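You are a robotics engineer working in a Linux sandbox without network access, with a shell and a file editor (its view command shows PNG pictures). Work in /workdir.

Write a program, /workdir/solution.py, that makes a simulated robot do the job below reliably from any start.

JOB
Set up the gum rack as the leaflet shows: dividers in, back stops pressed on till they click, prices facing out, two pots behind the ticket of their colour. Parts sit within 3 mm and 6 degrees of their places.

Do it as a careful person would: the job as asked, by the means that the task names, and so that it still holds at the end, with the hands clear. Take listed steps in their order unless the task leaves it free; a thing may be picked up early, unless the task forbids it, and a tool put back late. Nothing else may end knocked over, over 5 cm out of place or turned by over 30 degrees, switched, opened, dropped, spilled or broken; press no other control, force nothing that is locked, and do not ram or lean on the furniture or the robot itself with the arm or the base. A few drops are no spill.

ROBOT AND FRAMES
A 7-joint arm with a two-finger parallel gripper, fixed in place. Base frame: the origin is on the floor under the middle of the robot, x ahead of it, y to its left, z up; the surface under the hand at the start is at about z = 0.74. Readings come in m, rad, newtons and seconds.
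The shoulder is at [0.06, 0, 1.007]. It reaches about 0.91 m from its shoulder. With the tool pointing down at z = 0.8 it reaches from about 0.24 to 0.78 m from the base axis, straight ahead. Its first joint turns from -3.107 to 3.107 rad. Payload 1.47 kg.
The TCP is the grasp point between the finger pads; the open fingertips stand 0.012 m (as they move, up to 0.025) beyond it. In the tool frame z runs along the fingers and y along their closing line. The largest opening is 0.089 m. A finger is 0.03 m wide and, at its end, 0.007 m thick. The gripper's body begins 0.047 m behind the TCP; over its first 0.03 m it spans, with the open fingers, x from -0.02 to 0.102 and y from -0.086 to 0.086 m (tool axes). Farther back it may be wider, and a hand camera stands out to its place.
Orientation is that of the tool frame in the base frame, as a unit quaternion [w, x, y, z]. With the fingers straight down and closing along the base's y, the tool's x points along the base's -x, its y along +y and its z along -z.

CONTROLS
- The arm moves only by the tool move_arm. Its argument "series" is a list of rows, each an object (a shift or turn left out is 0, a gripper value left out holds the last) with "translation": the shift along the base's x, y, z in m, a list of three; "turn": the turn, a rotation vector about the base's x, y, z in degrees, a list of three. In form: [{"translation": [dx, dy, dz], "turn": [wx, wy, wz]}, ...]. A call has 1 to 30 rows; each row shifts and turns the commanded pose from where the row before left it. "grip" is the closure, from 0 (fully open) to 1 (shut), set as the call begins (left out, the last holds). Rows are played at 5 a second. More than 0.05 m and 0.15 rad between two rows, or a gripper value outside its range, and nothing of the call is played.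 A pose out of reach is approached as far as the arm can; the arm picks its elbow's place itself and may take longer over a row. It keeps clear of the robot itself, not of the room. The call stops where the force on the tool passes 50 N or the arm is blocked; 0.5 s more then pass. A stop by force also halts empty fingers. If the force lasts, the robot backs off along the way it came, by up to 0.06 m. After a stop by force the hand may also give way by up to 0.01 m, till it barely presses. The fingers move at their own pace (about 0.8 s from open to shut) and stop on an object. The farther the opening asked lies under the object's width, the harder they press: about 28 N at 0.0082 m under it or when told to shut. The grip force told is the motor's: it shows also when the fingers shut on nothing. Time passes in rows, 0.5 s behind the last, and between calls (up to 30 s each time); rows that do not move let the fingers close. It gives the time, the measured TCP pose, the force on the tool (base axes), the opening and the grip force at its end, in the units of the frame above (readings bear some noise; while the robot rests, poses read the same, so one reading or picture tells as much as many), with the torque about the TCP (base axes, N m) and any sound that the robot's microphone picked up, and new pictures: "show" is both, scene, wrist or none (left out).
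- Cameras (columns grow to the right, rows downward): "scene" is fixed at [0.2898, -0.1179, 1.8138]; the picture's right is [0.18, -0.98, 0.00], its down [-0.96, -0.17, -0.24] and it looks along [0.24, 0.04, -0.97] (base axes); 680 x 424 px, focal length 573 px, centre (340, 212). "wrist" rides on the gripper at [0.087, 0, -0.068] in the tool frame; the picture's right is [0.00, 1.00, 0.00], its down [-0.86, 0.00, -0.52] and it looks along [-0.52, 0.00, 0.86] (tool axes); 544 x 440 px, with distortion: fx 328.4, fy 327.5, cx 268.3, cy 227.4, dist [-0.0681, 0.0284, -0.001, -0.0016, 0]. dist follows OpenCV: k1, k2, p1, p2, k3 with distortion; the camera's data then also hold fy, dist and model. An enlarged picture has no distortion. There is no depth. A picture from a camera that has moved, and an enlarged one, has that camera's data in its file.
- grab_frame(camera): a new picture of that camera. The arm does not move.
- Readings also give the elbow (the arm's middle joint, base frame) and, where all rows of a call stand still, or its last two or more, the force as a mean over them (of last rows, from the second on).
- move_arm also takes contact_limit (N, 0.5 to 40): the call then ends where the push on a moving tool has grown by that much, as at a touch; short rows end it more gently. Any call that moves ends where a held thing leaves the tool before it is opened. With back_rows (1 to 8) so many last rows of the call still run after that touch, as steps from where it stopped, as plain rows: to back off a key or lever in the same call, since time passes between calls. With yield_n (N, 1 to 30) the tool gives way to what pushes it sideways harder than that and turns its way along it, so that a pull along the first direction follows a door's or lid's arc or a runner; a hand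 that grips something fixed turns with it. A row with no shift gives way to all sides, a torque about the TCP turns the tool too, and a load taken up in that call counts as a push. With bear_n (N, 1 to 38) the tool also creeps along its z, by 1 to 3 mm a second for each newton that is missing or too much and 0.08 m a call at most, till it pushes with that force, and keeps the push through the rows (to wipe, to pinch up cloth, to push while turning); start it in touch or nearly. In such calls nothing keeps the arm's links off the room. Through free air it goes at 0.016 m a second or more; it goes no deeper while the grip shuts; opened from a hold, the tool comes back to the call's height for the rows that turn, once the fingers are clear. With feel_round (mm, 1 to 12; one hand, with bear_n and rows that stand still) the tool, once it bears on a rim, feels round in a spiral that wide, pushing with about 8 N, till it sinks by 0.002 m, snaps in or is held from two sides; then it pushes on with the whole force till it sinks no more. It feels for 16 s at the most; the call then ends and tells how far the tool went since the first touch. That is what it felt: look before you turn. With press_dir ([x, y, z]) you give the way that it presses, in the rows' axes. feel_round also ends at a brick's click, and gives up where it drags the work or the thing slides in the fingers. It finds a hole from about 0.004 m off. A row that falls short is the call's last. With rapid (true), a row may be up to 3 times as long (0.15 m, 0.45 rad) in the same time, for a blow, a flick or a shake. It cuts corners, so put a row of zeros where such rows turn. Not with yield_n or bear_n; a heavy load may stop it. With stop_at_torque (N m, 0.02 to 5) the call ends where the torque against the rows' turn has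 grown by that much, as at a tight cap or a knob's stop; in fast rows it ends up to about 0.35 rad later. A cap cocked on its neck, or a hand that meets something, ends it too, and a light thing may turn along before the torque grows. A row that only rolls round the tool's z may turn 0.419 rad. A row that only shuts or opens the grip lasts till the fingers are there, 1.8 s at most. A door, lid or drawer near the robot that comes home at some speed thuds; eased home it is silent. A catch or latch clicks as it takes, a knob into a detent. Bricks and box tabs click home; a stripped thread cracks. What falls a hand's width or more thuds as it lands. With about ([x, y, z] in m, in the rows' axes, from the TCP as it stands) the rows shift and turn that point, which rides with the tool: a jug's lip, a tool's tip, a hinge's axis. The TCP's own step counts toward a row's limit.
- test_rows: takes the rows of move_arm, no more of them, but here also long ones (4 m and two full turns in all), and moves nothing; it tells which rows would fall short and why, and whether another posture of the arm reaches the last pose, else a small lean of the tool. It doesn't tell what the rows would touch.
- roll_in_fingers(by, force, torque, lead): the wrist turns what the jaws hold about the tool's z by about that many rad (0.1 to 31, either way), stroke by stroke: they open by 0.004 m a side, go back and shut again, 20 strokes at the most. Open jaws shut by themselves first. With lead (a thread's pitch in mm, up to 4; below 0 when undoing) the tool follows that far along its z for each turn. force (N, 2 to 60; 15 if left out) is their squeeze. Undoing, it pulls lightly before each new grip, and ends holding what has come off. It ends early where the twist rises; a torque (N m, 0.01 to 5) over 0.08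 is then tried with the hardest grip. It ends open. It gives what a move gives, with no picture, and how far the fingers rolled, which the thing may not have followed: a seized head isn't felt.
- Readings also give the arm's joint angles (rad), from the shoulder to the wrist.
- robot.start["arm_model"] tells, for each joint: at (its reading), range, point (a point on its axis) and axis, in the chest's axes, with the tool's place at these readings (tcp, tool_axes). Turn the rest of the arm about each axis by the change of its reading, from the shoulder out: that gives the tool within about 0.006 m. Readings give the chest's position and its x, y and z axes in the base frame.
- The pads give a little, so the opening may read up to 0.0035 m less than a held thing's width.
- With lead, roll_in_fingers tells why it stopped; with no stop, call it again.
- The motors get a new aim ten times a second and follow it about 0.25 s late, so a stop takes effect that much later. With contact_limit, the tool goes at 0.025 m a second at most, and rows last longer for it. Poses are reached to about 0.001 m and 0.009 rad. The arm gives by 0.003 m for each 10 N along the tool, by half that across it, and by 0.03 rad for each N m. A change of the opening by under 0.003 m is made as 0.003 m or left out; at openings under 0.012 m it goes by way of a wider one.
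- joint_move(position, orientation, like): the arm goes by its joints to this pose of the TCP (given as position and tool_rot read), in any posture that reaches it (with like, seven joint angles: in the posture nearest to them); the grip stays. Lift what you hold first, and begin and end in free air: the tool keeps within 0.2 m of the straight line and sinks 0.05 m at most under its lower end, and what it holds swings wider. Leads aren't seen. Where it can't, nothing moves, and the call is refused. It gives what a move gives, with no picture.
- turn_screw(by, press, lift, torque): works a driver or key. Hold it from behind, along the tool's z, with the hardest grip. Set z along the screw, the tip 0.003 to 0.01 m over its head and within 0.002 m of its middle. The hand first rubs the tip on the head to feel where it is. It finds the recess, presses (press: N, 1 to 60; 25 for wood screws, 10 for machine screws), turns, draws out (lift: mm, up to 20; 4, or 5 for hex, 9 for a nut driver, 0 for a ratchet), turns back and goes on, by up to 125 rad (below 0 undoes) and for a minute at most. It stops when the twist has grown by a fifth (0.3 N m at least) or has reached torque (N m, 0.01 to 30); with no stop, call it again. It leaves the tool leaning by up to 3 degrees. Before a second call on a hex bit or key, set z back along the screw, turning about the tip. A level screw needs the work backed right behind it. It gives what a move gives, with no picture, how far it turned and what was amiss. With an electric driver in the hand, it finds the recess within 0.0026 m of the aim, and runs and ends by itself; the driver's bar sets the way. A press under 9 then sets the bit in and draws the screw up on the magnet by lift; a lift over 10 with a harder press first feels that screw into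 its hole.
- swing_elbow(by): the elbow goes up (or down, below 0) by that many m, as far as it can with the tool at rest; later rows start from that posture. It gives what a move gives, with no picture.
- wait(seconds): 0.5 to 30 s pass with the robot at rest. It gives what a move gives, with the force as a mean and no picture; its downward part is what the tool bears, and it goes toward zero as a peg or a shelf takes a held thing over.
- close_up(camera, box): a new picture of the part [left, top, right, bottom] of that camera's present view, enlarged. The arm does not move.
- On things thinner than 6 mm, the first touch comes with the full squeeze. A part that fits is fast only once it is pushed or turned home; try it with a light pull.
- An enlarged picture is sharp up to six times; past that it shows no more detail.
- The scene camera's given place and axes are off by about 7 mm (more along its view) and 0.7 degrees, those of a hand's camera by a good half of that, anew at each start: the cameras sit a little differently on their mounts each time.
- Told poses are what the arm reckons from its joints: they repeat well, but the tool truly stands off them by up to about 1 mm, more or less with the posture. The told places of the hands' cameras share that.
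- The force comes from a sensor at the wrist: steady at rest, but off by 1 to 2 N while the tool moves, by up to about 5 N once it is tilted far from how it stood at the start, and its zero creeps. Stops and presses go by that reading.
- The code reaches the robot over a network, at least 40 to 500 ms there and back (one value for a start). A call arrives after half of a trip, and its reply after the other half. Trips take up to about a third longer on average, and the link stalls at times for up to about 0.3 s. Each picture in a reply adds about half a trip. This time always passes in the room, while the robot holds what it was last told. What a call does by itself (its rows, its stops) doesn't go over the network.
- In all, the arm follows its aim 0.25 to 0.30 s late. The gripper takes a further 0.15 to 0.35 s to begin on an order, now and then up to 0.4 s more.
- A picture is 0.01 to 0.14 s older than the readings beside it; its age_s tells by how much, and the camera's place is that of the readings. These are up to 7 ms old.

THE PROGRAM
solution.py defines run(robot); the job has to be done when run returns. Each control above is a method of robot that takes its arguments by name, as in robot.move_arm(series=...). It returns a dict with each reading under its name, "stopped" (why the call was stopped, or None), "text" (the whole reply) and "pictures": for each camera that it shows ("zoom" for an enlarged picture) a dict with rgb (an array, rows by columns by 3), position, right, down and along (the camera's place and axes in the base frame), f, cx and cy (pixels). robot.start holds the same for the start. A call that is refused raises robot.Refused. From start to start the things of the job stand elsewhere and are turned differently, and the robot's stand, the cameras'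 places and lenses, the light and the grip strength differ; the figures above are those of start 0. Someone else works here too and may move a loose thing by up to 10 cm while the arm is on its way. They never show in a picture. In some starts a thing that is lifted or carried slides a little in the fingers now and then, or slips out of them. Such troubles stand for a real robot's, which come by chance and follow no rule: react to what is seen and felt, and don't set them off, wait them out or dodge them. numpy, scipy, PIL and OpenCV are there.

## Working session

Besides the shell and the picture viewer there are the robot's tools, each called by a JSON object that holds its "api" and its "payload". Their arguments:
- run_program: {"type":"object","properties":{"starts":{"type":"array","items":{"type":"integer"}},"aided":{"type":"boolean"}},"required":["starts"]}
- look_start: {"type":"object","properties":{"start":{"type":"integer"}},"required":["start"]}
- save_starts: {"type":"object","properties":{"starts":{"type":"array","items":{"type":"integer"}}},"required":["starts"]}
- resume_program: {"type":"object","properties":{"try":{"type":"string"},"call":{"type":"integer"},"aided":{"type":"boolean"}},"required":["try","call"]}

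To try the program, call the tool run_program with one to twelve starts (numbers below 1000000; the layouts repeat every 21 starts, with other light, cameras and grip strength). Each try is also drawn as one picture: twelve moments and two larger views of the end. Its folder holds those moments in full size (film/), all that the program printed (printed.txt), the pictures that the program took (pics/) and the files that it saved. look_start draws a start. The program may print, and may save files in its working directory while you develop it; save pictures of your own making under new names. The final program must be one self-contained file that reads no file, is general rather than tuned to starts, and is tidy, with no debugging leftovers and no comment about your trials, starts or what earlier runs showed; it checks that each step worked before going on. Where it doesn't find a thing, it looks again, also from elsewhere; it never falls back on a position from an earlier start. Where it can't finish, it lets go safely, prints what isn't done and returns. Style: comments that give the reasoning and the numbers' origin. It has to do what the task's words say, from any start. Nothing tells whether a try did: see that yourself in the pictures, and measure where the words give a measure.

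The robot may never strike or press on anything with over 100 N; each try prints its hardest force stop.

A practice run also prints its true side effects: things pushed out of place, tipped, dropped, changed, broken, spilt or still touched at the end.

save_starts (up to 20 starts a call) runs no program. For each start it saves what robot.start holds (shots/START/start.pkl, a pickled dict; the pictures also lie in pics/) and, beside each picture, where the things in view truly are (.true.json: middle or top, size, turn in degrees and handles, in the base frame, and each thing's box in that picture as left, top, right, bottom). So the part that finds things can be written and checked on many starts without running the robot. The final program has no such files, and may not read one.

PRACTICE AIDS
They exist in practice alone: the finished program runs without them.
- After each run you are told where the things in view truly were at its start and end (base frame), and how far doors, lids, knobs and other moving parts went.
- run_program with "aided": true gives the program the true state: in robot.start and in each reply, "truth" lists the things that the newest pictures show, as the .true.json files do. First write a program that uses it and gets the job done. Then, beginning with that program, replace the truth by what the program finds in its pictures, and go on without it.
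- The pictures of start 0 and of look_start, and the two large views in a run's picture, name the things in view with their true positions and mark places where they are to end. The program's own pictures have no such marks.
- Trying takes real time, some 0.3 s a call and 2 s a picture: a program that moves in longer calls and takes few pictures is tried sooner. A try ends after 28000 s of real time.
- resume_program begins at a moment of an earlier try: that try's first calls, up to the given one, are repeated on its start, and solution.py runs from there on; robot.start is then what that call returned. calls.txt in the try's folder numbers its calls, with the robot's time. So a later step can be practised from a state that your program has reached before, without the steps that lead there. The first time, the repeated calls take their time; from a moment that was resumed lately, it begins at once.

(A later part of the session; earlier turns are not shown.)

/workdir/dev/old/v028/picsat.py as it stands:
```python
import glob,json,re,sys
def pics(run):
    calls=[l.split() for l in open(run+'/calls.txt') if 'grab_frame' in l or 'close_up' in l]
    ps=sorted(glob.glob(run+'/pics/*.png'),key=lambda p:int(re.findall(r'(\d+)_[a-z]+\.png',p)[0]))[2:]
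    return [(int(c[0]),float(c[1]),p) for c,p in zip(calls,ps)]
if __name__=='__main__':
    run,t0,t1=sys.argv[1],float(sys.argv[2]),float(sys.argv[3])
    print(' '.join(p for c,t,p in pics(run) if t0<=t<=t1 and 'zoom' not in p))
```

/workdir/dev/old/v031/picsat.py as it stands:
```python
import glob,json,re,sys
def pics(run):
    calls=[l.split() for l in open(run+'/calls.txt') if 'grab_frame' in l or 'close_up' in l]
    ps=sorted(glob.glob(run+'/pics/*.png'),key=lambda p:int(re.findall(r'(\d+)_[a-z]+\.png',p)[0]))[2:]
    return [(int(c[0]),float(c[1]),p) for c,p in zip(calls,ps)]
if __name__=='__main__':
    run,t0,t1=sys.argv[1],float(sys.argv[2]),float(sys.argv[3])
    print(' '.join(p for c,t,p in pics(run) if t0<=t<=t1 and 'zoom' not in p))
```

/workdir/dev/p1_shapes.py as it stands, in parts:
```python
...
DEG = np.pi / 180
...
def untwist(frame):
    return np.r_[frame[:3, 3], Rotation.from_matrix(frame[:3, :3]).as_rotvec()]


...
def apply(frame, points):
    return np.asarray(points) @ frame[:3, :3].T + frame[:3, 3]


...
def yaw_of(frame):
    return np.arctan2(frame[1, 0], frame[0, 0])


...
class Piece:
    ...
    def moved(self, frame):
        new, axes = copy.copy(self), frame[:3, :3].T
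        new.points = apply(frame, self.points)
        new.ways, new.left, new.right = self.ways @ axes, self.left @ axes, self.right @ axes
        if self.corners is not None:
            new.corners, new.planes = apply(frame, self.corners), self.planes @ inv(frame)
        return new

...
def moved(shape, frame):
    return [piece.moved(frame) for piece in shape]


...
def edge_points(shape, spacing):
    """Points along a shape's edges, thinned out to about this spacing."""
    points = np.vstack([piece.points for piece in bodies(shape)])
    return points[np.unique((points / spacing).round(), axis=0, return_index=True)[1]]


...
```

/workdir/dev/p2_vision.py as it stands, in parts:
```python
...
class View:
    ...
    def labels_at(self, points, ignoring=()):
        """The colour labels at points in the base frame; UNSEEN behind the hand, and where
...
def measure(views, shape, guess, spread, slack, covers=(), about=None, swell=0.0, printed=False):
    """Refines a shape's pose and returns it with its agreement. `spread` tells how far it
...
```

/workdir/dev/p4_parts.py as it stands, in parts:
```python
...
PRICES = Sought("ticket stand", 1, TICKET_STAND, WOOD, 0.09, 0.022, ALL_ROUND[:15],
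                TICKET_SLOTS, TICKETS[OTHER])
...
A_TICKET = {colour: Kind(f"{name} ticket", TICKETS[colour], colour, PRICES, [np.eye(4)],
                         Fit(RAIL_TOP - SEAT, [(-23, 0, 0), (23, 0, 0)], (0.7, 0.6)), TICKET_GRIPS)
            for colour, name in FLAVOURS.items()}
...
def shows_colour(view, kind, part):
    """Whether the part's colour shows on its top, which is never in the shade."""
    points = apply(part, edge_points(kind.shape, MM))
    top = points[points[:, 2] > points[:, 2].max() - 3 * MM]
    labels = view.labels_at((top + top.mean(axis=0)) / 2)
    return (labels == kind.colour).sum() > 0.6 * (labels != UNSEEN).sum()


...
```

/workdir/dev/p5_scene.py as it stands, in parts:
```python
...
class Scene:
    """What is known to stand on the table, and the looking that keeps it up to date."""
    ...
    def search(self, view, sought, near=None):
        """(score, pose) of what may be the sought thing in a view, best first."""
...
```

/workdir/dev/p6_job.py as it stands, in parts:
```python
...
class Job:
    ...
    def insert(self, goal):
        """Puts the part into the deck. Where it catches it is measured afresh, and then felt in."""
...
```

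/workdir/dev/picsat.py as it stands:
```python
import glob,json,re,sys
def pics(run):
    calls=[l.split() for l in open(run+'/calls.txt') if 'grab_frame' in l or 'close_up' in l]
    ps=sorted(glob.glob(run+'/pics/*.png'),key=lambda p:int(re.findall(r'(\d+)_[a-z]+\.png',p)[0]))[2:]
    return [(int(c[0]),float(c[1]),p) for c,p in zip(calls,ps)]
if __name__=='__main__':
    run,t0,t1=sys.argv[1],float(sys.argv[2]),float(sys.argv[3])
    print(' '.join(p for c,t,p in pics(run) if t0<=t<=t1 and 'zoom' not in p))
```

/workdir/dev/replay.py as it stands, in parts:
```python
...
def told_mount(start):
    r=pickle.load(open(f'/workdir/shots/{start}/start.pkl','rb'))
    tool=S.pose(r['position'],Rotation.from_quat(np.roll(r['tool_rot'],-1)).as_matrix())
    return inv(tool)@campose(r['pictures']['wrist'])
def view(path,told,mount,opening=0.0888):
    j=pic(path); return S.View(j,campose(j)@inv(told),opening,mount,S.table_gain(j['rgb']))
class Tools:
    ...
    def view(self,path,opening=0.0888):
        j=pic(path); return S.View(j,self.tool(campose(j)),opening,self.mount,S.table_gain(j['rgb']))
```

View /workdir/runs/032_start236/film.png

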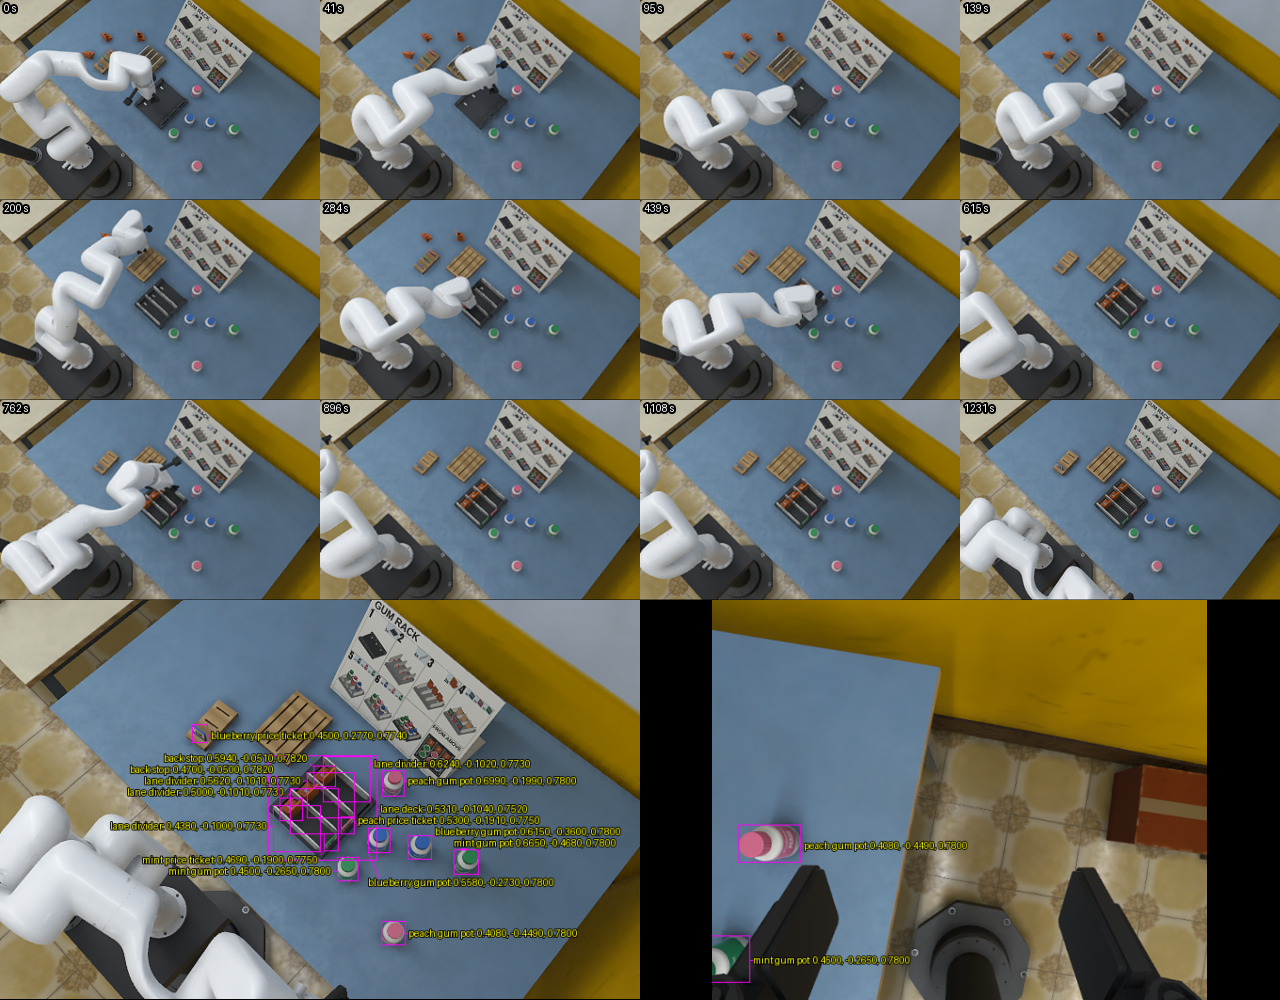

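```bash
cd /workdir && python3 - <<'E'
import sys; sys.path.insert(0,'dev')
from picsat import pics
for c,t,p in pics('runs/032_start236'):
    if 480<t<700: print(c,t,p.split('/')[-1],end=' | ')
E
echo; cat dev/mont.py; cat dev/replay.py | head -60
```

```text
274 486.2 315_wrist.png | 280 497.9 322_wrist.png | 281 498.2 323_zoom.png | 283 502.8 325_wrist.png | 284 503.1 326_zoom.png | 295 520.4 338_wrist.png | 297 526.0 340_wrist.png | 300 531.6 343_wrist.png | 302 533.9 345_wrist.png | 304 537.2 347_wrist.png | 306 540.0 349_wrist.png | 309 545.5 352_wrist.png | 312 552.3 356_wrist.png | 314 555.1 358_wrist.png | 317 559.2 361_wrist.png | 319 566.1 363_wrist.png | 321 568.6 365_wrist.png | 323 572.1 367_wrist.png | 325 575.0 369_wrist.png | 328 580.6 373_wrist.png | 331 587.9 376_wrist.png | 333 590.6 378_wrist.png | 336 594.8 381_wrist.png | 338 601.6 383_wrist.png | 340 604.1 385_wrist.png | 342 607.8 387_wrist.png | 344 610.6 389_wrist.png | 347 616.2 393_wrist.png | 350 623.3 396_wrist.png | 352 626.0 398_wrist.png | 355 630.3 401_wrist.png | 357 637.1 403_wrist.png | 359 639.4 405_wrist.png | 361 642.9 407_wrist.png | 363 645.7 409_wrist.png | 366 651.3 413_wrist.png | 369 658.2 416_wrist.png | 371 660.9 418_wrist.png | 374 665.2 421_wrist.png | 376 672.1 423_wrist.png | 378 674.4 425_wrist.png | 380 677.9 427_wrist.png | 382 680.7 429_wrist.png | 385 686.3 433_wrist.png | 388 693.2 436_wrist.png | 390 696.4 438_wrist.png | 
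import sys
from PIL import Image, ImageDraw
def mont(files,cols,out='/tmp/m.png',scale=1.0,gamma=1.0):
    ims=[Image.open(f).convert('RGB') for f in files]
    ims=[i.resize((int(i.width*scale),int(i.height*scale)),Image.LANCZOS).point(lambda v:255*(v/255)**gamma) for i in ims]
    w=max(i.width for i in ims);h=max(i.height for i in ims)
    W=Image.new('RGB',(w*cols,h*((len(ims)+cols-1)//cols)))
    for k,i in enumerate(ims):
        ImageDraw.Draw(i).text((3,3),files[k].split('/')[-1],fill=(255,255,0))
        W.paste(i,((k%cols)*w,(k//cols)*h))
    W.save(out)
if __name__=='__main__':
    mont(sys.argv[5:],int(sys.argv[1]),sys.argv[2],float(sys.argv[3]),float(sys.argv[4]))
import sys, json, pickle, glob, importlib.util, numpy as np, cv2
from PIL import Image
spec=importlib.util.spec_from_file_location('sol','/workdir/solution.py'); S=importlib.util.module_from_spec(spec); sys.modules['sol']=S; spec.loader.exec_module(S)
from numpy.linalg import inv, norm
from scipy.spatial.transform import Rotation
def pic(path):
    j=json.load(open(path[:-3]+'json')); j['rgb']=np.array(Image.open(path).convert('RGB')); return j
def campose(j):
    return S.pose(j['position'], Rotation.from_matrix(np.transpose([j[k] for k in ('right','down','along')])).as_matrix())
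def told_mount(start):
    r=pickle.load(open(f'/workdir/shots/{start}/start.pkl','rb'))
    tool=S.pose(r['position'],Rotation.from_quat(np.roll(r['tool_rot'],-1)).as_matrix())
    return inv(tool)@campose(r['pictures']['wrist'])
def view(path,told,mount,opening=0.0888):
    j=pic(path); return S.View(j,campose(j)@inv(told),opening,mount,S.table_gain(j['rgb']))
class Tools:
    """tool pose from a picture's told camera place, fitted on a debug run of the same start"""
    def __init__(self, run):
        from scipy.optimize import least_squares
        ds=[pickle.load(open(f,'rb')) for f in sorted(glob.glob(run+'/held*.pkl'))]
        self.ref=told_mount(0); self.mount=ds[-1]['mount']; self.last=ds[-1]
        cams=[campose(d['pics'][0]) for d in ds]
        def res(x):
            self.x=x
            return np.concatenate([S.step_between(self.tool(c),d['tool'])*(1,1,1,.3,.3,.3) for c,d in zip(cams,ds)]+[x*0.03])
        r=least_squares(res,np.zeros(12),loss='soft_l1',f_scale=3e-4); self.x=r.x; print('tools rms',np.sqrt((r.fun**2).mean())*1e3)
    def tool(self,c): return S.stepped(c,self.x[:6])@S.twist(self.x[6:])@inv(self.ref)
    def view(self,path,opening=0.0888):
        j=pic(path); return S.View(j,self.tool(campose(j)),opening,self.mount,S.table_gain(j['rgb']))
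```

```bash
cd /workdir/runs/032_start236/pics && python3 ../../../dev/mont.py 3 /tmp/m.png 0.9 0.8 338_wrist.png 340_wrist.png 343_wrist.png 345_wrist.png 347_wrist.png 349_wrist.png 352_wrist.png 356_wrist.png 358_wrist.png
```

```text
(no output)
```

View /tmp/m.png

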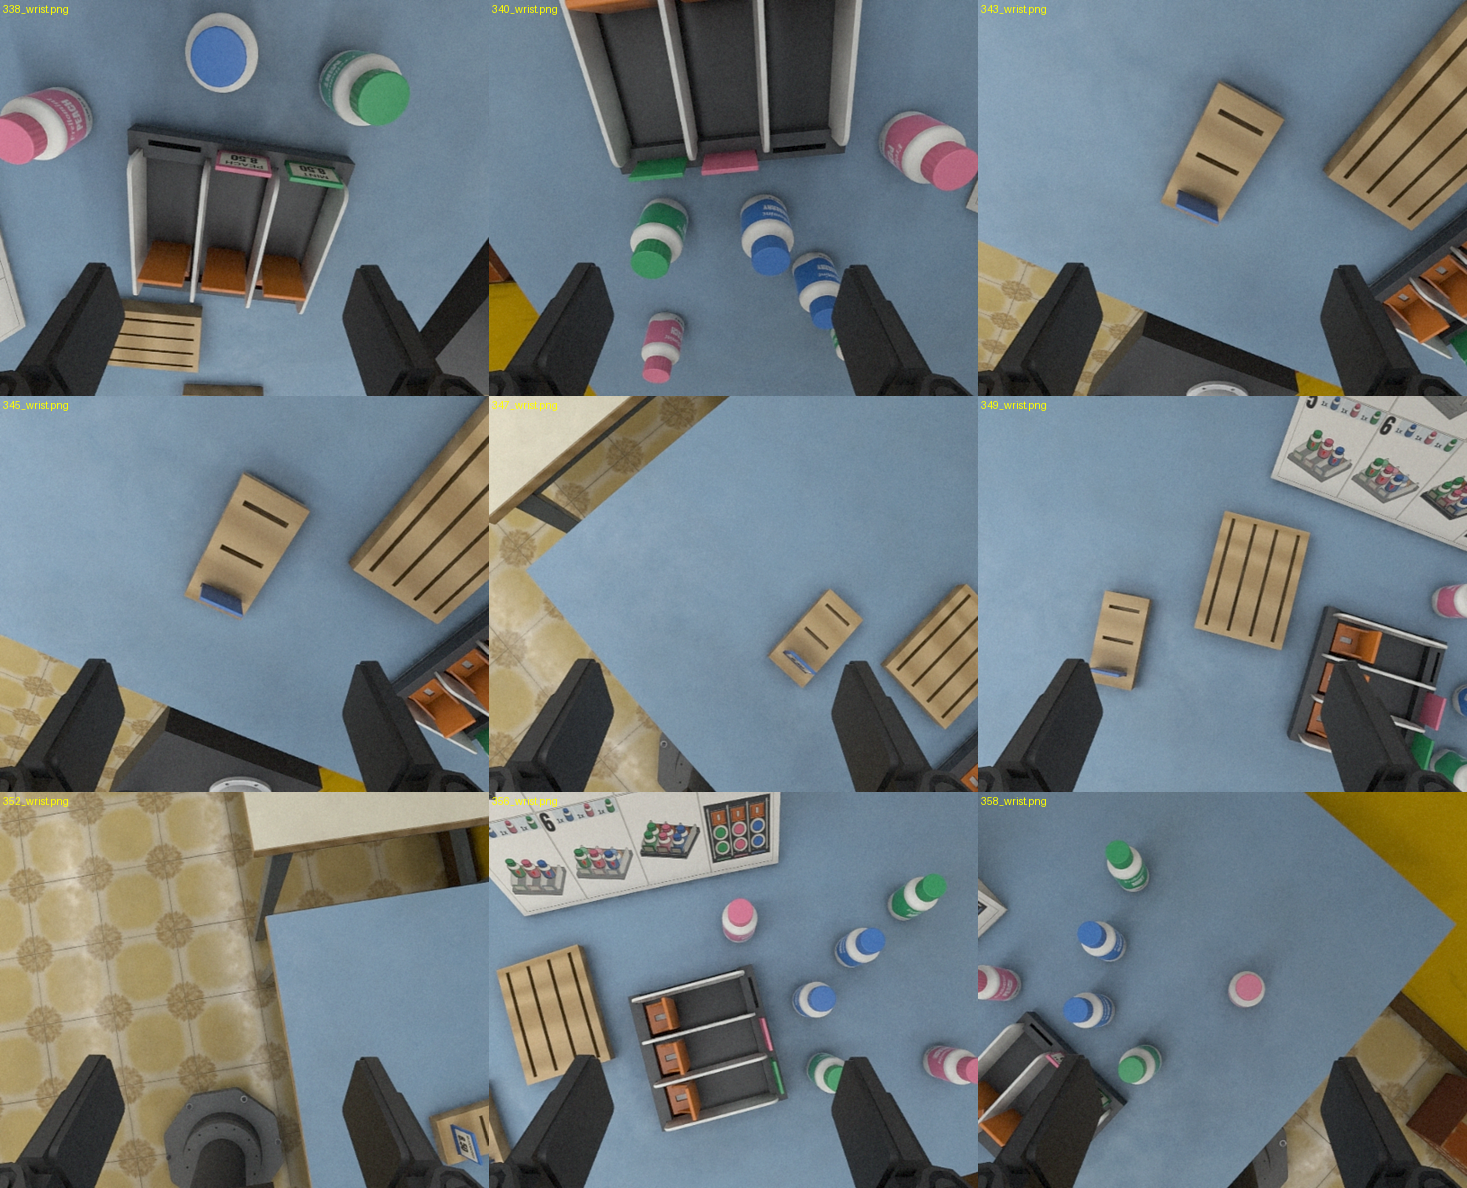

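```bash
cd /workdir/dev && export OMP_NUM_THREADS=1 OPENBLAS_NUM_THREADS=1 && cat > tstock.py <<'E'
import sys
from replay import *
MM=1e-3; DEG=np.pi/180
told=told_mount(0)
class A: level=0.74
def run(path):
    v=view(path,told,told)
    sc=S.Scene(A())
    f=sc.search(v,S.PRICES)
    if not f: print(path,'no stand'); return
    score,place=f[0]
    print(path,round(score,2),place[:3,3].round(4),round(S.yaw_of(place)/DEG,1))
    for i,slot in enumerate(S.PRICES.slots):
        for kind in S.A_TICKET.values():
            part,ag=S.measure([v],kind.shape,place@slot,(MM,MM,1e-5,0.04,1e-5,0.01),3*MM,S.moved(S.PRICES.shape,place))
            pts=S.apply(part,S.edge_points(kind.shape,MM)); top=pts[pts[:,2]>pts[:,2].max()-3*MM]
            l=v.labels_at((top+top.mean(0))/2)
            if ag>0.3 or (l==kind.colour).any(): print('  ',i,kind.name,round(ag,2),S.shows_colour(v,kind,part),np.bincount(l,minlength=10),(S.untwist(inv(place@slot)@part)*[1e3,1e3,1e3,57,57,57]).round(1))
    return v
for p in sys.argv[1:]:
    v=run(p)
E
python3 tstock.py ../runs/032_start236/pics/{343,345,347,363,365}_wrist.png; python3 - <<'E'
from PIL import Image
import numpy as np,cv2
im=Image.open('/workdir/runs/032_start236/pics/343_wrist.png').convert('RGB').crop((205,195,285,265)).resize((960,840),Image.NEAREST); im.save('/tmp/m.png')
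E
```

```text
  cand ticket stand <185.6 450.7 740.0|0.0 0.0 -4.1> 0.52 0.62
  cand ticket stand <149.3 427.3 740.0|-0.0 -0.0 89.8> 0.51 0.51
  cand ticket stand <580.5 108.0 740.0|0.0 0.0 1.7> 0.66 0.64
  cand ticket stand <614.3 143.7 739.6|-0.0 -0.0 91.7> 0.62 0.63
  cand ticket stand <492.6 283.0 739.4|-0.0 0.0 95.4> 0.92 0.93
  cand ticket stand <643.1 144.8 739.9|-0.0 -0.0 91.7> 0.50 0.40
  cand ticket stand <632.2 119.7 740.0|0.0 -0.0 150.7> 0.43 0.21
  cand ticket stand <580.5 108.0 740.0|0.0 0.0 1.7> 0.67 0.64
  cand ticket stand <616.5 75.1 740.0|-0.0 -0.0 91.7> 0.59 0.75
  cand ticket stand <612.2 80.9 739.9|-0.0 -0.0 100.4> 0.46 0.27
  cand ticket stand <607.8 86.0 739.9|-0.0 -0.0 141.9> 0.42 0.15
  cand ticket stand <146.0 261.4 740.0|-0.0 0.0 92.3> 0.40 0.36
  cand ticket stand <614.3 143.7 739.5|-0.0 -0.0 91.7> 0.60 0.64
  cand ticket stand <580.0 127.2 739.9|0.0 0.0 1.7> 0.46 0.30
  cand ticket stand <489.6 282.7 739.4|-0.0 0.0 95.4> 0.92 0.88
  cand ticket stand <184.3 420.8 740.0|0.0 0.0 -0.7> 0.49 0.76
  cand ticket stand <182.7 449.5 740.0|-0.0 -0.0 175.7> 0.51 0.00
  cand ticket stand <146.9 262.6 740.0|-0.0 0.0 90.8> 0.40 0.57
  cand ticket stand <616.5 75.1 740.0|-0.0 -0.0 91.7> 0.60 0.75
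  cand ticket stand <615.0 109.1 740.1|0.0 0.0 1.3> 0.45 0.40
  cand ticket stand <592.8 110.2 739.9|-0.0 -0.0 14.6> 0.45 0.36
  cand ticket stand <149.3 427.3 740.0|-0.0 -0.0 89.7> 0.51 0.50
  cand ticket stand <149.9 424.1 740.0|0.0 0.0 80.0> 0.49 0.00
  cand ticket stand <175.2 420.8 740.0|0.0 0.0 153.4> 0.46 0.18
  cand ticket stand <184.4 430.7 740.0|-0.0 -0.0 0.4> 0.49 0.62
  cand ticket stand <580.5 108.0 740.0|0.0 0.0 1.7> 0.67 0.64
  cand ticket stand <588.5 143.2 740.0|0.0 0.0 91.5> 0.49 0.24
../runs/032_start236/pics/343_wrist.png 1.85 [0.4926 0.283  0.7394] 95.4
   0 mint ticket 0.36 False [ 0  0  0  0 72  0  0  0  0  0] [ 0.7 -0.1 -0.   3.7 -0.   0. ]
   0 peach ticket 0.36 False [ 0  0  0  0 72  0  0  0  0  0] [ 0.7 -0.1 -0.   3.7 -0.   0. ]
   0 blueberry ticket 0.36 False [ 0  0  0  0 72  0  0  0  0  0] [ 0.7 -0.1 -0.   3.7 -0.   0. ]
   1 mint ticket 0.41 False [ 0  0  0  0 72  0  0  0  0  0] [ 0.6  0.1  0.   0.2  0.  -0. ]
   1 peach ticket 0.41 False [ 0  0  0  0 72  0  0  0  0  0] [ 0.6  0.1  0.   0.2  0.  -0. ]
   1 blueberry ticket 0.41 False [ 0  0  0  0 72  0  0  0  0  0] [ 0.6  0.1  0.   0.2  0.  -0. ]
   2 mint ticket 0.97 False [16 18  0 38  0  0  0  0  0  0] [-0.5 -0.1  0.   1.9 -0.  -0. ]
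   2 peach ticket 0.97 False [16 18  0 38  0  0  0  0  0  0] [-0.5 -0.1  0.   1.9 -0.  -0. ]
   2 blueberry ticket 0.97 False [16 18  0 38  0  0  0  0  0  0] [-0.4 -0.1  0.   1.8 -0.  -0. ]
  cand ticket stand <184.7 449.5 740.0|0.0 0.0 -2.1> 0.52 0.64
  cand ticket stand <149.3 434.0 740.0|-0.0 0.0 90.0> 0.52 0.49
  cand ticket stand <156.1 447.0 739.9|-0.0 -0.0 119.4> 0.46 0.38
  cand ticket stand <580.1 107.7 739.9|-0.0 -0.0 1.8> 0.67 0.66
  cand ticket stand <614.0 143.5 739.6|-0.0 0.0 91.7> 0.62 0.68
  cand ticket stand <613.3 108.9 740.1|0.0 0.0 143.2> 0.46 0.26
  cand ticket stand <489.7 282.4 739.2|-0.0 0.0 95.3> 0.92 0.89
  cand ticket stand <580.1 107.7 739.9|-0.0 -0.0 1.8> 0.66 0.66
  cand ticket stand <615.0 111.6 739.9|-0.0 -0.0 91.6> 0.55 0.67
  cand ticket stand <615.3 109.6 739.9|0.0 -0.0 140.3> 0.46 0.24
  cand ticket stand <638.8 144.5 740.1|-0.0 -0.0 91.7> 0.51 0.43
  cand ticket stand <625.8 122.2 740.0|0.0 0.0 144.6> 0.43 0.21
  cand ticket stand <614.0 143.5 739.6|-0.0 0.0 91.7> 0.60 0.68
  cand ticket stand <609.2 137.2 740.0|-0.0 -0.0 74.3> 0.48 0.27
  cand ticket stand <579.6 127.1 740.0|0.0 0.0 1.7> 0.48 0.31
  cand ticket stand <188.9 449.4 740.0|-0.0 -0.0 175.3> 0.48 0.74
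  cand ticket stand <489.7 282.4 739.2|-0.0 0.0 95.2> 0.92 0.89
  cand ticket stand <184.0 421.8 740.0|-0.0 -0.0 -0.7> 0.50 0.57
  cand ticket stand <147.5 271.6 740.0|0.0 -0.0 89.3> 0.40 0.67
  cand ticket stand <149.1 416.3 740.0|0.0 -0.0 87.5> 0.50 0.45
  cand ticket stand <149.3 434.0 740.0|-0.0 0.0 90.7> 0.51 0.52
  cand ticket stand <169.0 428.0 739.9|-0.0 -0.0 147.4> 0.45 0.31
  cand ticket stand <155.8 429.1 740.0|0.0 0.0 26.5> 0.39 0.00
  cand ticket stand <615.0 111.6 739.9|-0.0 -0.0 91.6> 0.55 0.67
  cand ticket stand <613.5 108.8 740.1|0.0 0.0 143.3> 0.45 0.28
  cand ticket stand <634.2 109.4 740.1|0.0 0.0 1.3> 0.45 0.41
  cand ticket stand <596.3 110.4 740.0|0.0 -0.0 25.6> 0.43 0.23
  cand ticket stand <149.3 434.0 740.0|-0.0 0.0 90.7> 0.52 0.52
  cand ticket stand <153.1 443.7 740.0|-0.0 0.0 116.8> 0.46 0.28
  cand ticket stand <169.0 427.7 739.9|-0.0 -0.0 148.0> 0.45 0.35
../runs/032_start236/pics/345_wrist.png 1.82 [0.4897 0.2824 0.7392] 95.2
   1 mint ticket 0.38 False [ 0  0  0  0 72  0  0  0  0  0] [-0.  -0.2 -0.   2.7 -0.  -0.1]
   1 peach ticket 0.38 False [ 0  0  0  0 72  0  0  0  0  0] [-0.  -0.2 -0.   2.7 -0.  -0.1]
   1 blueberry ticket 0.38 False [ 0  0  0  0 72  0  0  0  0  0] [-0.  -0.2 -0.   2.7 -0.  -0.1]
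   2 mint ticket 0.97 False [27 11  9 25  0  0  0  0  0  0] [-0.7 -1.  -0.   3.7 -0.   0. ]
   2 peach ticket 0.97 False [27 11  9 25  0  0  0  0  0  0] [-0.7 -1.  -0.   3.7 -0.   0. ]
   2 blueberry ticket 0.97 False [27 11  9 25  0  0  0  0  0  0] [-0.7 -1.  -0.   3.7 -0.   0. ]
  cand ticket stand <401.1 703.1 739.7|-0.0 0.0 92.5> 0.74 0.39
  cand ticket stand <394.8 718.3 739.8|-0.0 -0.0 58.7> 0.51 0.32
  cand ticket stand <520.4 702.5 739.9|-0.0 0.0 92.3> 0.67 0.44
  cand ticket stand <533.6 716.2 739.9|0.0 -0.0 55.4> 0.49 0.31
  cand ticket stand <545.4 739.1 740.0|-0.0 -0.0 -0.4> 0.41 0.57
  cand ticket stand <235.8 705.9 740.0|0.0 0.0 89.9> 0.49 0.29
  cand ticket stand <225.7 693.4 740.0|-0.0 -0.0 136.0> 0.48 0.15
  cand ticket stand <245.9 735.2 740.0|0.0 0.0 21.7> 0.47 0.40
  cand ticket stand <226.6 729.3 740.0|0.0 0.0 53.3> 0.42 0.23
  cand ticket stand <183.2 624.5 740.0|0.0 0.0 -0.2> 0.52 0.42
  cand ticket stand <153.6 627.0 740.0|0.0 0.0 118.9> 0.48 0.31
  cand ticket stand <154.2 633.5 740.0|0.0 -0.0 105.9> 0.45 0.46
  cand ticket stand <159.9 663.8 740.0|0.0 -0.0 34.5> 0.41 0.28
  cand ticket stand <584.1 107.6 740.2|-0.0 -0.0 1.5> 0.54 0.67
  cand ticket stand <618.0 143.7 740.2|-0.0 -0.0 91.6> 0.55 0.56
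  cand ticket stand <490.8 281.8 739.7|0.0 0.0 95.2> 0.86 0.88
  cand ticket stand <182.9 571.0 740.0|0.0 -0.0 -0.3> 0.60 0.42
  cand ticket stand <147.1 529.3 740.0|0.0 0.0 101.1> 0.55 0.38
  cand ticket stand <150.3 553.9 740.0|-0.0 -0.0 51.4> 0.47 0.14
  cand ticket stand <517.4 704.5 739.9|0.0 -0.0 89.6> 0.67 0.57
  cand ticket stand <530.3 714.7 740.0|-0.0 0.0 50.6> 0.49 0.25
  cand ticket stand <656.6 144.8 740.3|-0.0 -0.0 91.7> 0.58 0.56
  cand ticket stand <621.3 108.6 740.0|0.0 0.0 1.7> 0.47 0.44
  cand ticket stand <660.0 136.3 740.0|-0.0 -0.0 136.1> 0.45 0.19
  cand ticket stand <401.1 703.2 739.7|-0.0 0.0 92.5> 0.74 0.38
  cand ticket stand <398.9 719.3 739.9|-0.0 0.0 113.6> 0.54 0.42
  cand ticket stand <393.8 715.9 739.9|-0.0 -0.0 63.1> 0.51 0.26
  cand ticket stand <355.1 731.6 740.0|-0.0 0.0 16.1> 0.48 0.28
  cand ticket stand <147.7 535.3 740.0|0.0 -0.0 89.6> 0.52 0.47
  cand ticket stand <153.7 626.9 740.0|0.0 0.0 118.6> 0.48 0.30
  cand ticket stand <156.0 553.0 740.0|0.0 0.0 56.9> 0.47 0.17
  cand ticket stand <165.9 334.5 740.0|0.0 0.0 134.5> 0.45 0.33
  cand ticket stand <146.3 312.2 740.0|-0.0 -0.0 89.6> 0.38 0.73
  cand ticket stand <179.2 354.6 740.0|0.0 0.0 -3.9> 0.39 0.29
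  cand ticket stand <612.3 143.4 740.0|-0.0 0.0 91.6> 0.54 0.51
  cand ticket stand <595.1 108.2 740.0|0.0 0.0 168.0> 0.45 0.34
  cand ticket stand <604.5 124.3 740.0|0.0 -0.0 56.2> 0.41 0.21
../runs/032_start236/pics/347_wrist.png 1.74 [0.4908 0.2818 0.7397] 95.2
   1 mint ticket 0.38 False [ 0  0  0  0 72  0  0  0  0  0] [ 0.2  0.1 -0.  -1.6  0.   0.2]
   1 peach ticket 0.38 False [ 0  0  0  0 72  0  0  0  0  0] [ 0.2  0.1 -0.  -1.6  0.   0.2]
   1 blueberry ticket 0.38 False [ 0  0  0  0 72  0  0  0  0  0] [ 0.2  0.1 -0.  -1.6  0.   0.2]
   2 mint ticket 0.62 False [ 9  3 31 29  0  0  0  0  0  0] [ 0.5 -0.9 -0.  -0.1  0.   0.1]
   2 peach ticket 0.62 False [ 9  3 31 29  0  0  0  0  0  0] [ 0.5 -0.9 -0.  -0.1  0.   0.1]
   2 blueberry ticket 0.62 False [ 9  3 31 29  0  0  0  0  0  0] [ 0.5 -0.9 -0.  -0.1  0.   0.1]
  cand ticket stand <149.6 434.0 740.0|-0.0 0.0 90.6> 0.52 0.54
  cand ticket stand <184.7 446.5 740.0|0.0 0.0 -0.8> 0.52 0.73
  cand ticket stand <580.3 108.3 740.0|0.0 0.0 1.7> 0.66 0.68
  cand ticket stand <614.2 144.1 739.7|-0.0 0.0 91.7> 0.62 0.66
  cand ticket stand <489.8 282.7 739.1|-0.0 0.0 95.3> 0.92 0.88
  cand ticket stand <632.4 144.9 740.1|0.0 -0.0 91.7> 0.50 0.46
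  cand ticket stand <629.6 123.0 740.0|-0.0 -0.0 146.4> 0.44 0.18
  cand ticket stand <617.6 121.1 739.9|-0.0 -0.0 129.5> 0.44 0.24
  cand ticket stand <624.4 113.3 740.0|0.0 -0.0 18.2> 0.37 0.22
  cand ticket stand <580.3 108.3 740.0|0.0 0.0 1.7> 0.66 0.67
  cand ticket stand <615.2 112.2 740.1|-0.0 -0.0 91.6> 0.56 0.68
  cand ticket stand <610.3 89.2 740.0|0.0 0.0 114.9> 0.46 0.16
  cand ticket stand <615.5 113.6 740.0|0.0 0.0 139.1> 0.45 0.26
  cand ticket stand <147.8 263.8 740.0|-0.0 0.0 91.5> 0.42 0.81
  cand ticket stand <147.8 263.4 740.0|-0.0 0.0 90.0> 0.43 0.77
  cand ticket stand <614.2 144.2 739.7|-0.0 -0.0 91.7> 0.61 0.66
  cand ticket stand <608.9 141.9 740.0|-0.0 0.0 72.2> 0.48 0.26
  cand ticket stand <579.9 120.1 739.9|0.0 -0.0 1.6> 0.48 0.34
  cand ticket stand <190.5 450.7 740.0|0.0 0.0 171.0> 0.48 0.00
  cand ticket stand <489.8 282.7 739.1|-0.0 0.0 95.3> 0.92 0.88
  cand ticket stand <184.5 422.0 740.0|0.0 -0.0 -0.5> 0.50 0.62
  cand ticket stand <149.6 434.0 740.0|-0.0 0.0 90.5> 0.53 0.54
  cand ticket stand <170.2 423.9 740.0|0.0 -0.0 150.8> 0.45 0.20
  cand ticket stand <156.3 428.7 740.0|0.0 0.0 6.1> 0.40 0.28
  cand ticket stand <149.6 419.7 740.0|0.0 -0.0 87.0> 0.52 0.48
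  cand ticket stand <149.6 434.0 740.0|-0.0 0.0 90.5> 0.52 0.54
  cand ticket stand <172.3 422.7 740.0|-0.0 0.0 150.4> 0.45 0.27
  cand ticket stand <184.4 420.8 740.0|0.0 0.0 -0.5> 0.42 0.77
  cand ticket stand <615.2 112.2 740.1|-0.0 -0.0 91.6> 0.56 0.67
  cand ticket stand <615.7 112.0 740.0|0.0 0.0 140.4> 0.45 0.26
  cand ticket stand <627.9 109.7 740.0|0.0 0.0 1.4> 0.45 0.47
  cand ticket stand <603.2 117.0 740.0|0.0 0.0 37.0> 0.43 0.24
../runs/032_start236/pics/363_wrist.png 1.8 [0.4898 0.2827 0.7391] 95.3
   1 mint ticket 0.43 False [ 0  0  0  0 72  0  0  0  0  0] [ 0.1 -0.2 -0.   2.2 -0.  -0. ]
   1 peach ticket 0.43 False [ 0  0  0  0 72  0  0  0  0  0] [ 0.1 -0.2 -0.   2.2 -0.  -0. ]
   1 blueberry ticket 0.43 False [ 0  0  0  0 72  0  0  0  0  0] [ 0.1 -0.2 -0.   2.2 -0.  -0. ]
   2 mint ticket 0.99 False [28  5  4 35  0  0  0  0  0  0] [-0.6 -1.  -0.   3.7 -0.   0.1]
   2 peach ticket 0.99 False [28  5  4 35  0  0  0  0  0  0] [-0.6 -1.  -0.   3.7 -0.   0.1]
   2 blueberry ticket 0.99 False [28  5  4 35  0  0  0  0  0  0] [-0.6 -1.  -0.   3.7 -0.   0.1]
  cand ticket stand <185.9 445.3 740.0|0.0 0.0 -4.2> 0.52 0.63
  cand ticket stand <149.6 436.4 740.1|0.0 0.0 90.4> 0.52 0.49
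  cand ticket stand <580.5 107.9 740.0|0.0 0.0 1.7> 0.67 0.63
  cand ticket stand <614.5 144.0 740.0|-0.0 0.0 91.7> 0.62 0.63
  cand ticket stand <490.1 282.5 739.3|-0.0 0.0 95.4> 0.93 0.89
  cand ticket stand <614.4 143.8 739.7|-0.0 0.0 91.7> 0.61 0.64
  cand ticket stand <631.6 123.7 740.0|-0.0 -0.0 150.3> 0.42 0.19
  cand ticket stand <628.0 109.3 740.0|0.0 -0.0 1.9> 0.46 0.44
  cand ticket stand <580.5 107.9 740.0|0.0 0.0 1.8> 0.69 0.63
  cand ticket stand <616.5 74.8 740.0|-0.0 -0.0 91.8> 0.59 0.75
  cand ticket stand <609.7 88.2 740.0|-0.0 -0.0 115.7> 0.45 0.16
  cand ticket stand <606.7 86.5 740.0|0.0 -0.0 139.8> 0.42 0.12
  cand ticket stand <184.5 443.9 740.0|0.0 0.0 -0.7> 0.51 0.92
  cand ticket stand <614.4 143.9 739.9|-0.0 0.0 91.7> 0.62 0.63
  cand ticket stand <580.2 120.7 740.1|0.0 -0.0 1.5> 0.49 0.35
  cand ticket stand <490.1 282.5 739.3|-0.0 0.0 95.4> 0.93 0.89
  cand ticket stand <184.2 416.4 740.0|-0.0 -0.0 -0.7> 0.51 0.69
  cand ticket stand <616.5 74.8 740.0|-0.0 -0.0 91.8> 0.59 0.75
  cand ticket stand <610.2 108.8 740.0|0.0 -0.0 1.7> 0.45 0.36
  cand ticket stand <587.3 108.7 739.9|-0.0 0.0 10.4> 0.47 0.30
  cand ticket stand <148.0 271.3 740.0|-0.0 0.0 89.2> 0.35 0.60
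  cand ticket stand <580.5 107.9 740.0|0.0 0.0 1.8> 0.67 0.63
  cand ticket stand <589.4 143.1 740.0|-0.0 -0.0 91.7> 0.49 0.28
  cand ticket stand <580.8 109.6 740.0|-0.0 0.0 27.5> 0.44 0.23
  cand ticket stand <147.4 415.1 740.0|-0.0 -0.0 85.4> 0.48 0.00
  cand ticket stand <149.4 422.4 739.9|-0.0 -0.0 90.6> 0.45 0.48
  cand ticket stand <160.4 422.3 740.0|-0.0 -0.0 -0.7> 0.40 0.04
  cand ticket stand <170.8 423.8 739.9|0.0 -0.0 149.3> 0.45 0.28
../runs/032_start236/pics/365_wrist.png 1.82 [0.4901 0.2825 0.7393] 95.4
   1 mint ticket 0.34 False [ 0  0  0  0 72  0  0  0  0  0] [-0.2 -0.3 -0.   2.5 -0.  -0.1]
   1 peach ticket 0.34 False [ 0  0  0  0 72  0  0  0  0  0] [-0.2 -0.3 -0.   2.5 -0.  -0.1]
   1 blueberry ticket 0.34 False [ 0  0  0  0 72  0  0  0  0  0] [-0.2 -0.3 -0.   2.5 -0.  -0.1]
   2 mint ticket 0.97 False [24  5  4 39  0  0  0  0  0  0] [-0.8 -0.9 -0.   3.6 -0.   0.1]
   2 peach ticket 0.97 False [24  5  4 39  0  0  0  0  0  0] [-0.8 -0.9 -0.   3.6 -0.   0.1]
   2 blueberry ticket 0.97 False [24  5  4 39  0  0  0  0  0  0] [-0.8 -0.9 -0.   3.6 -0.   0.1]
```

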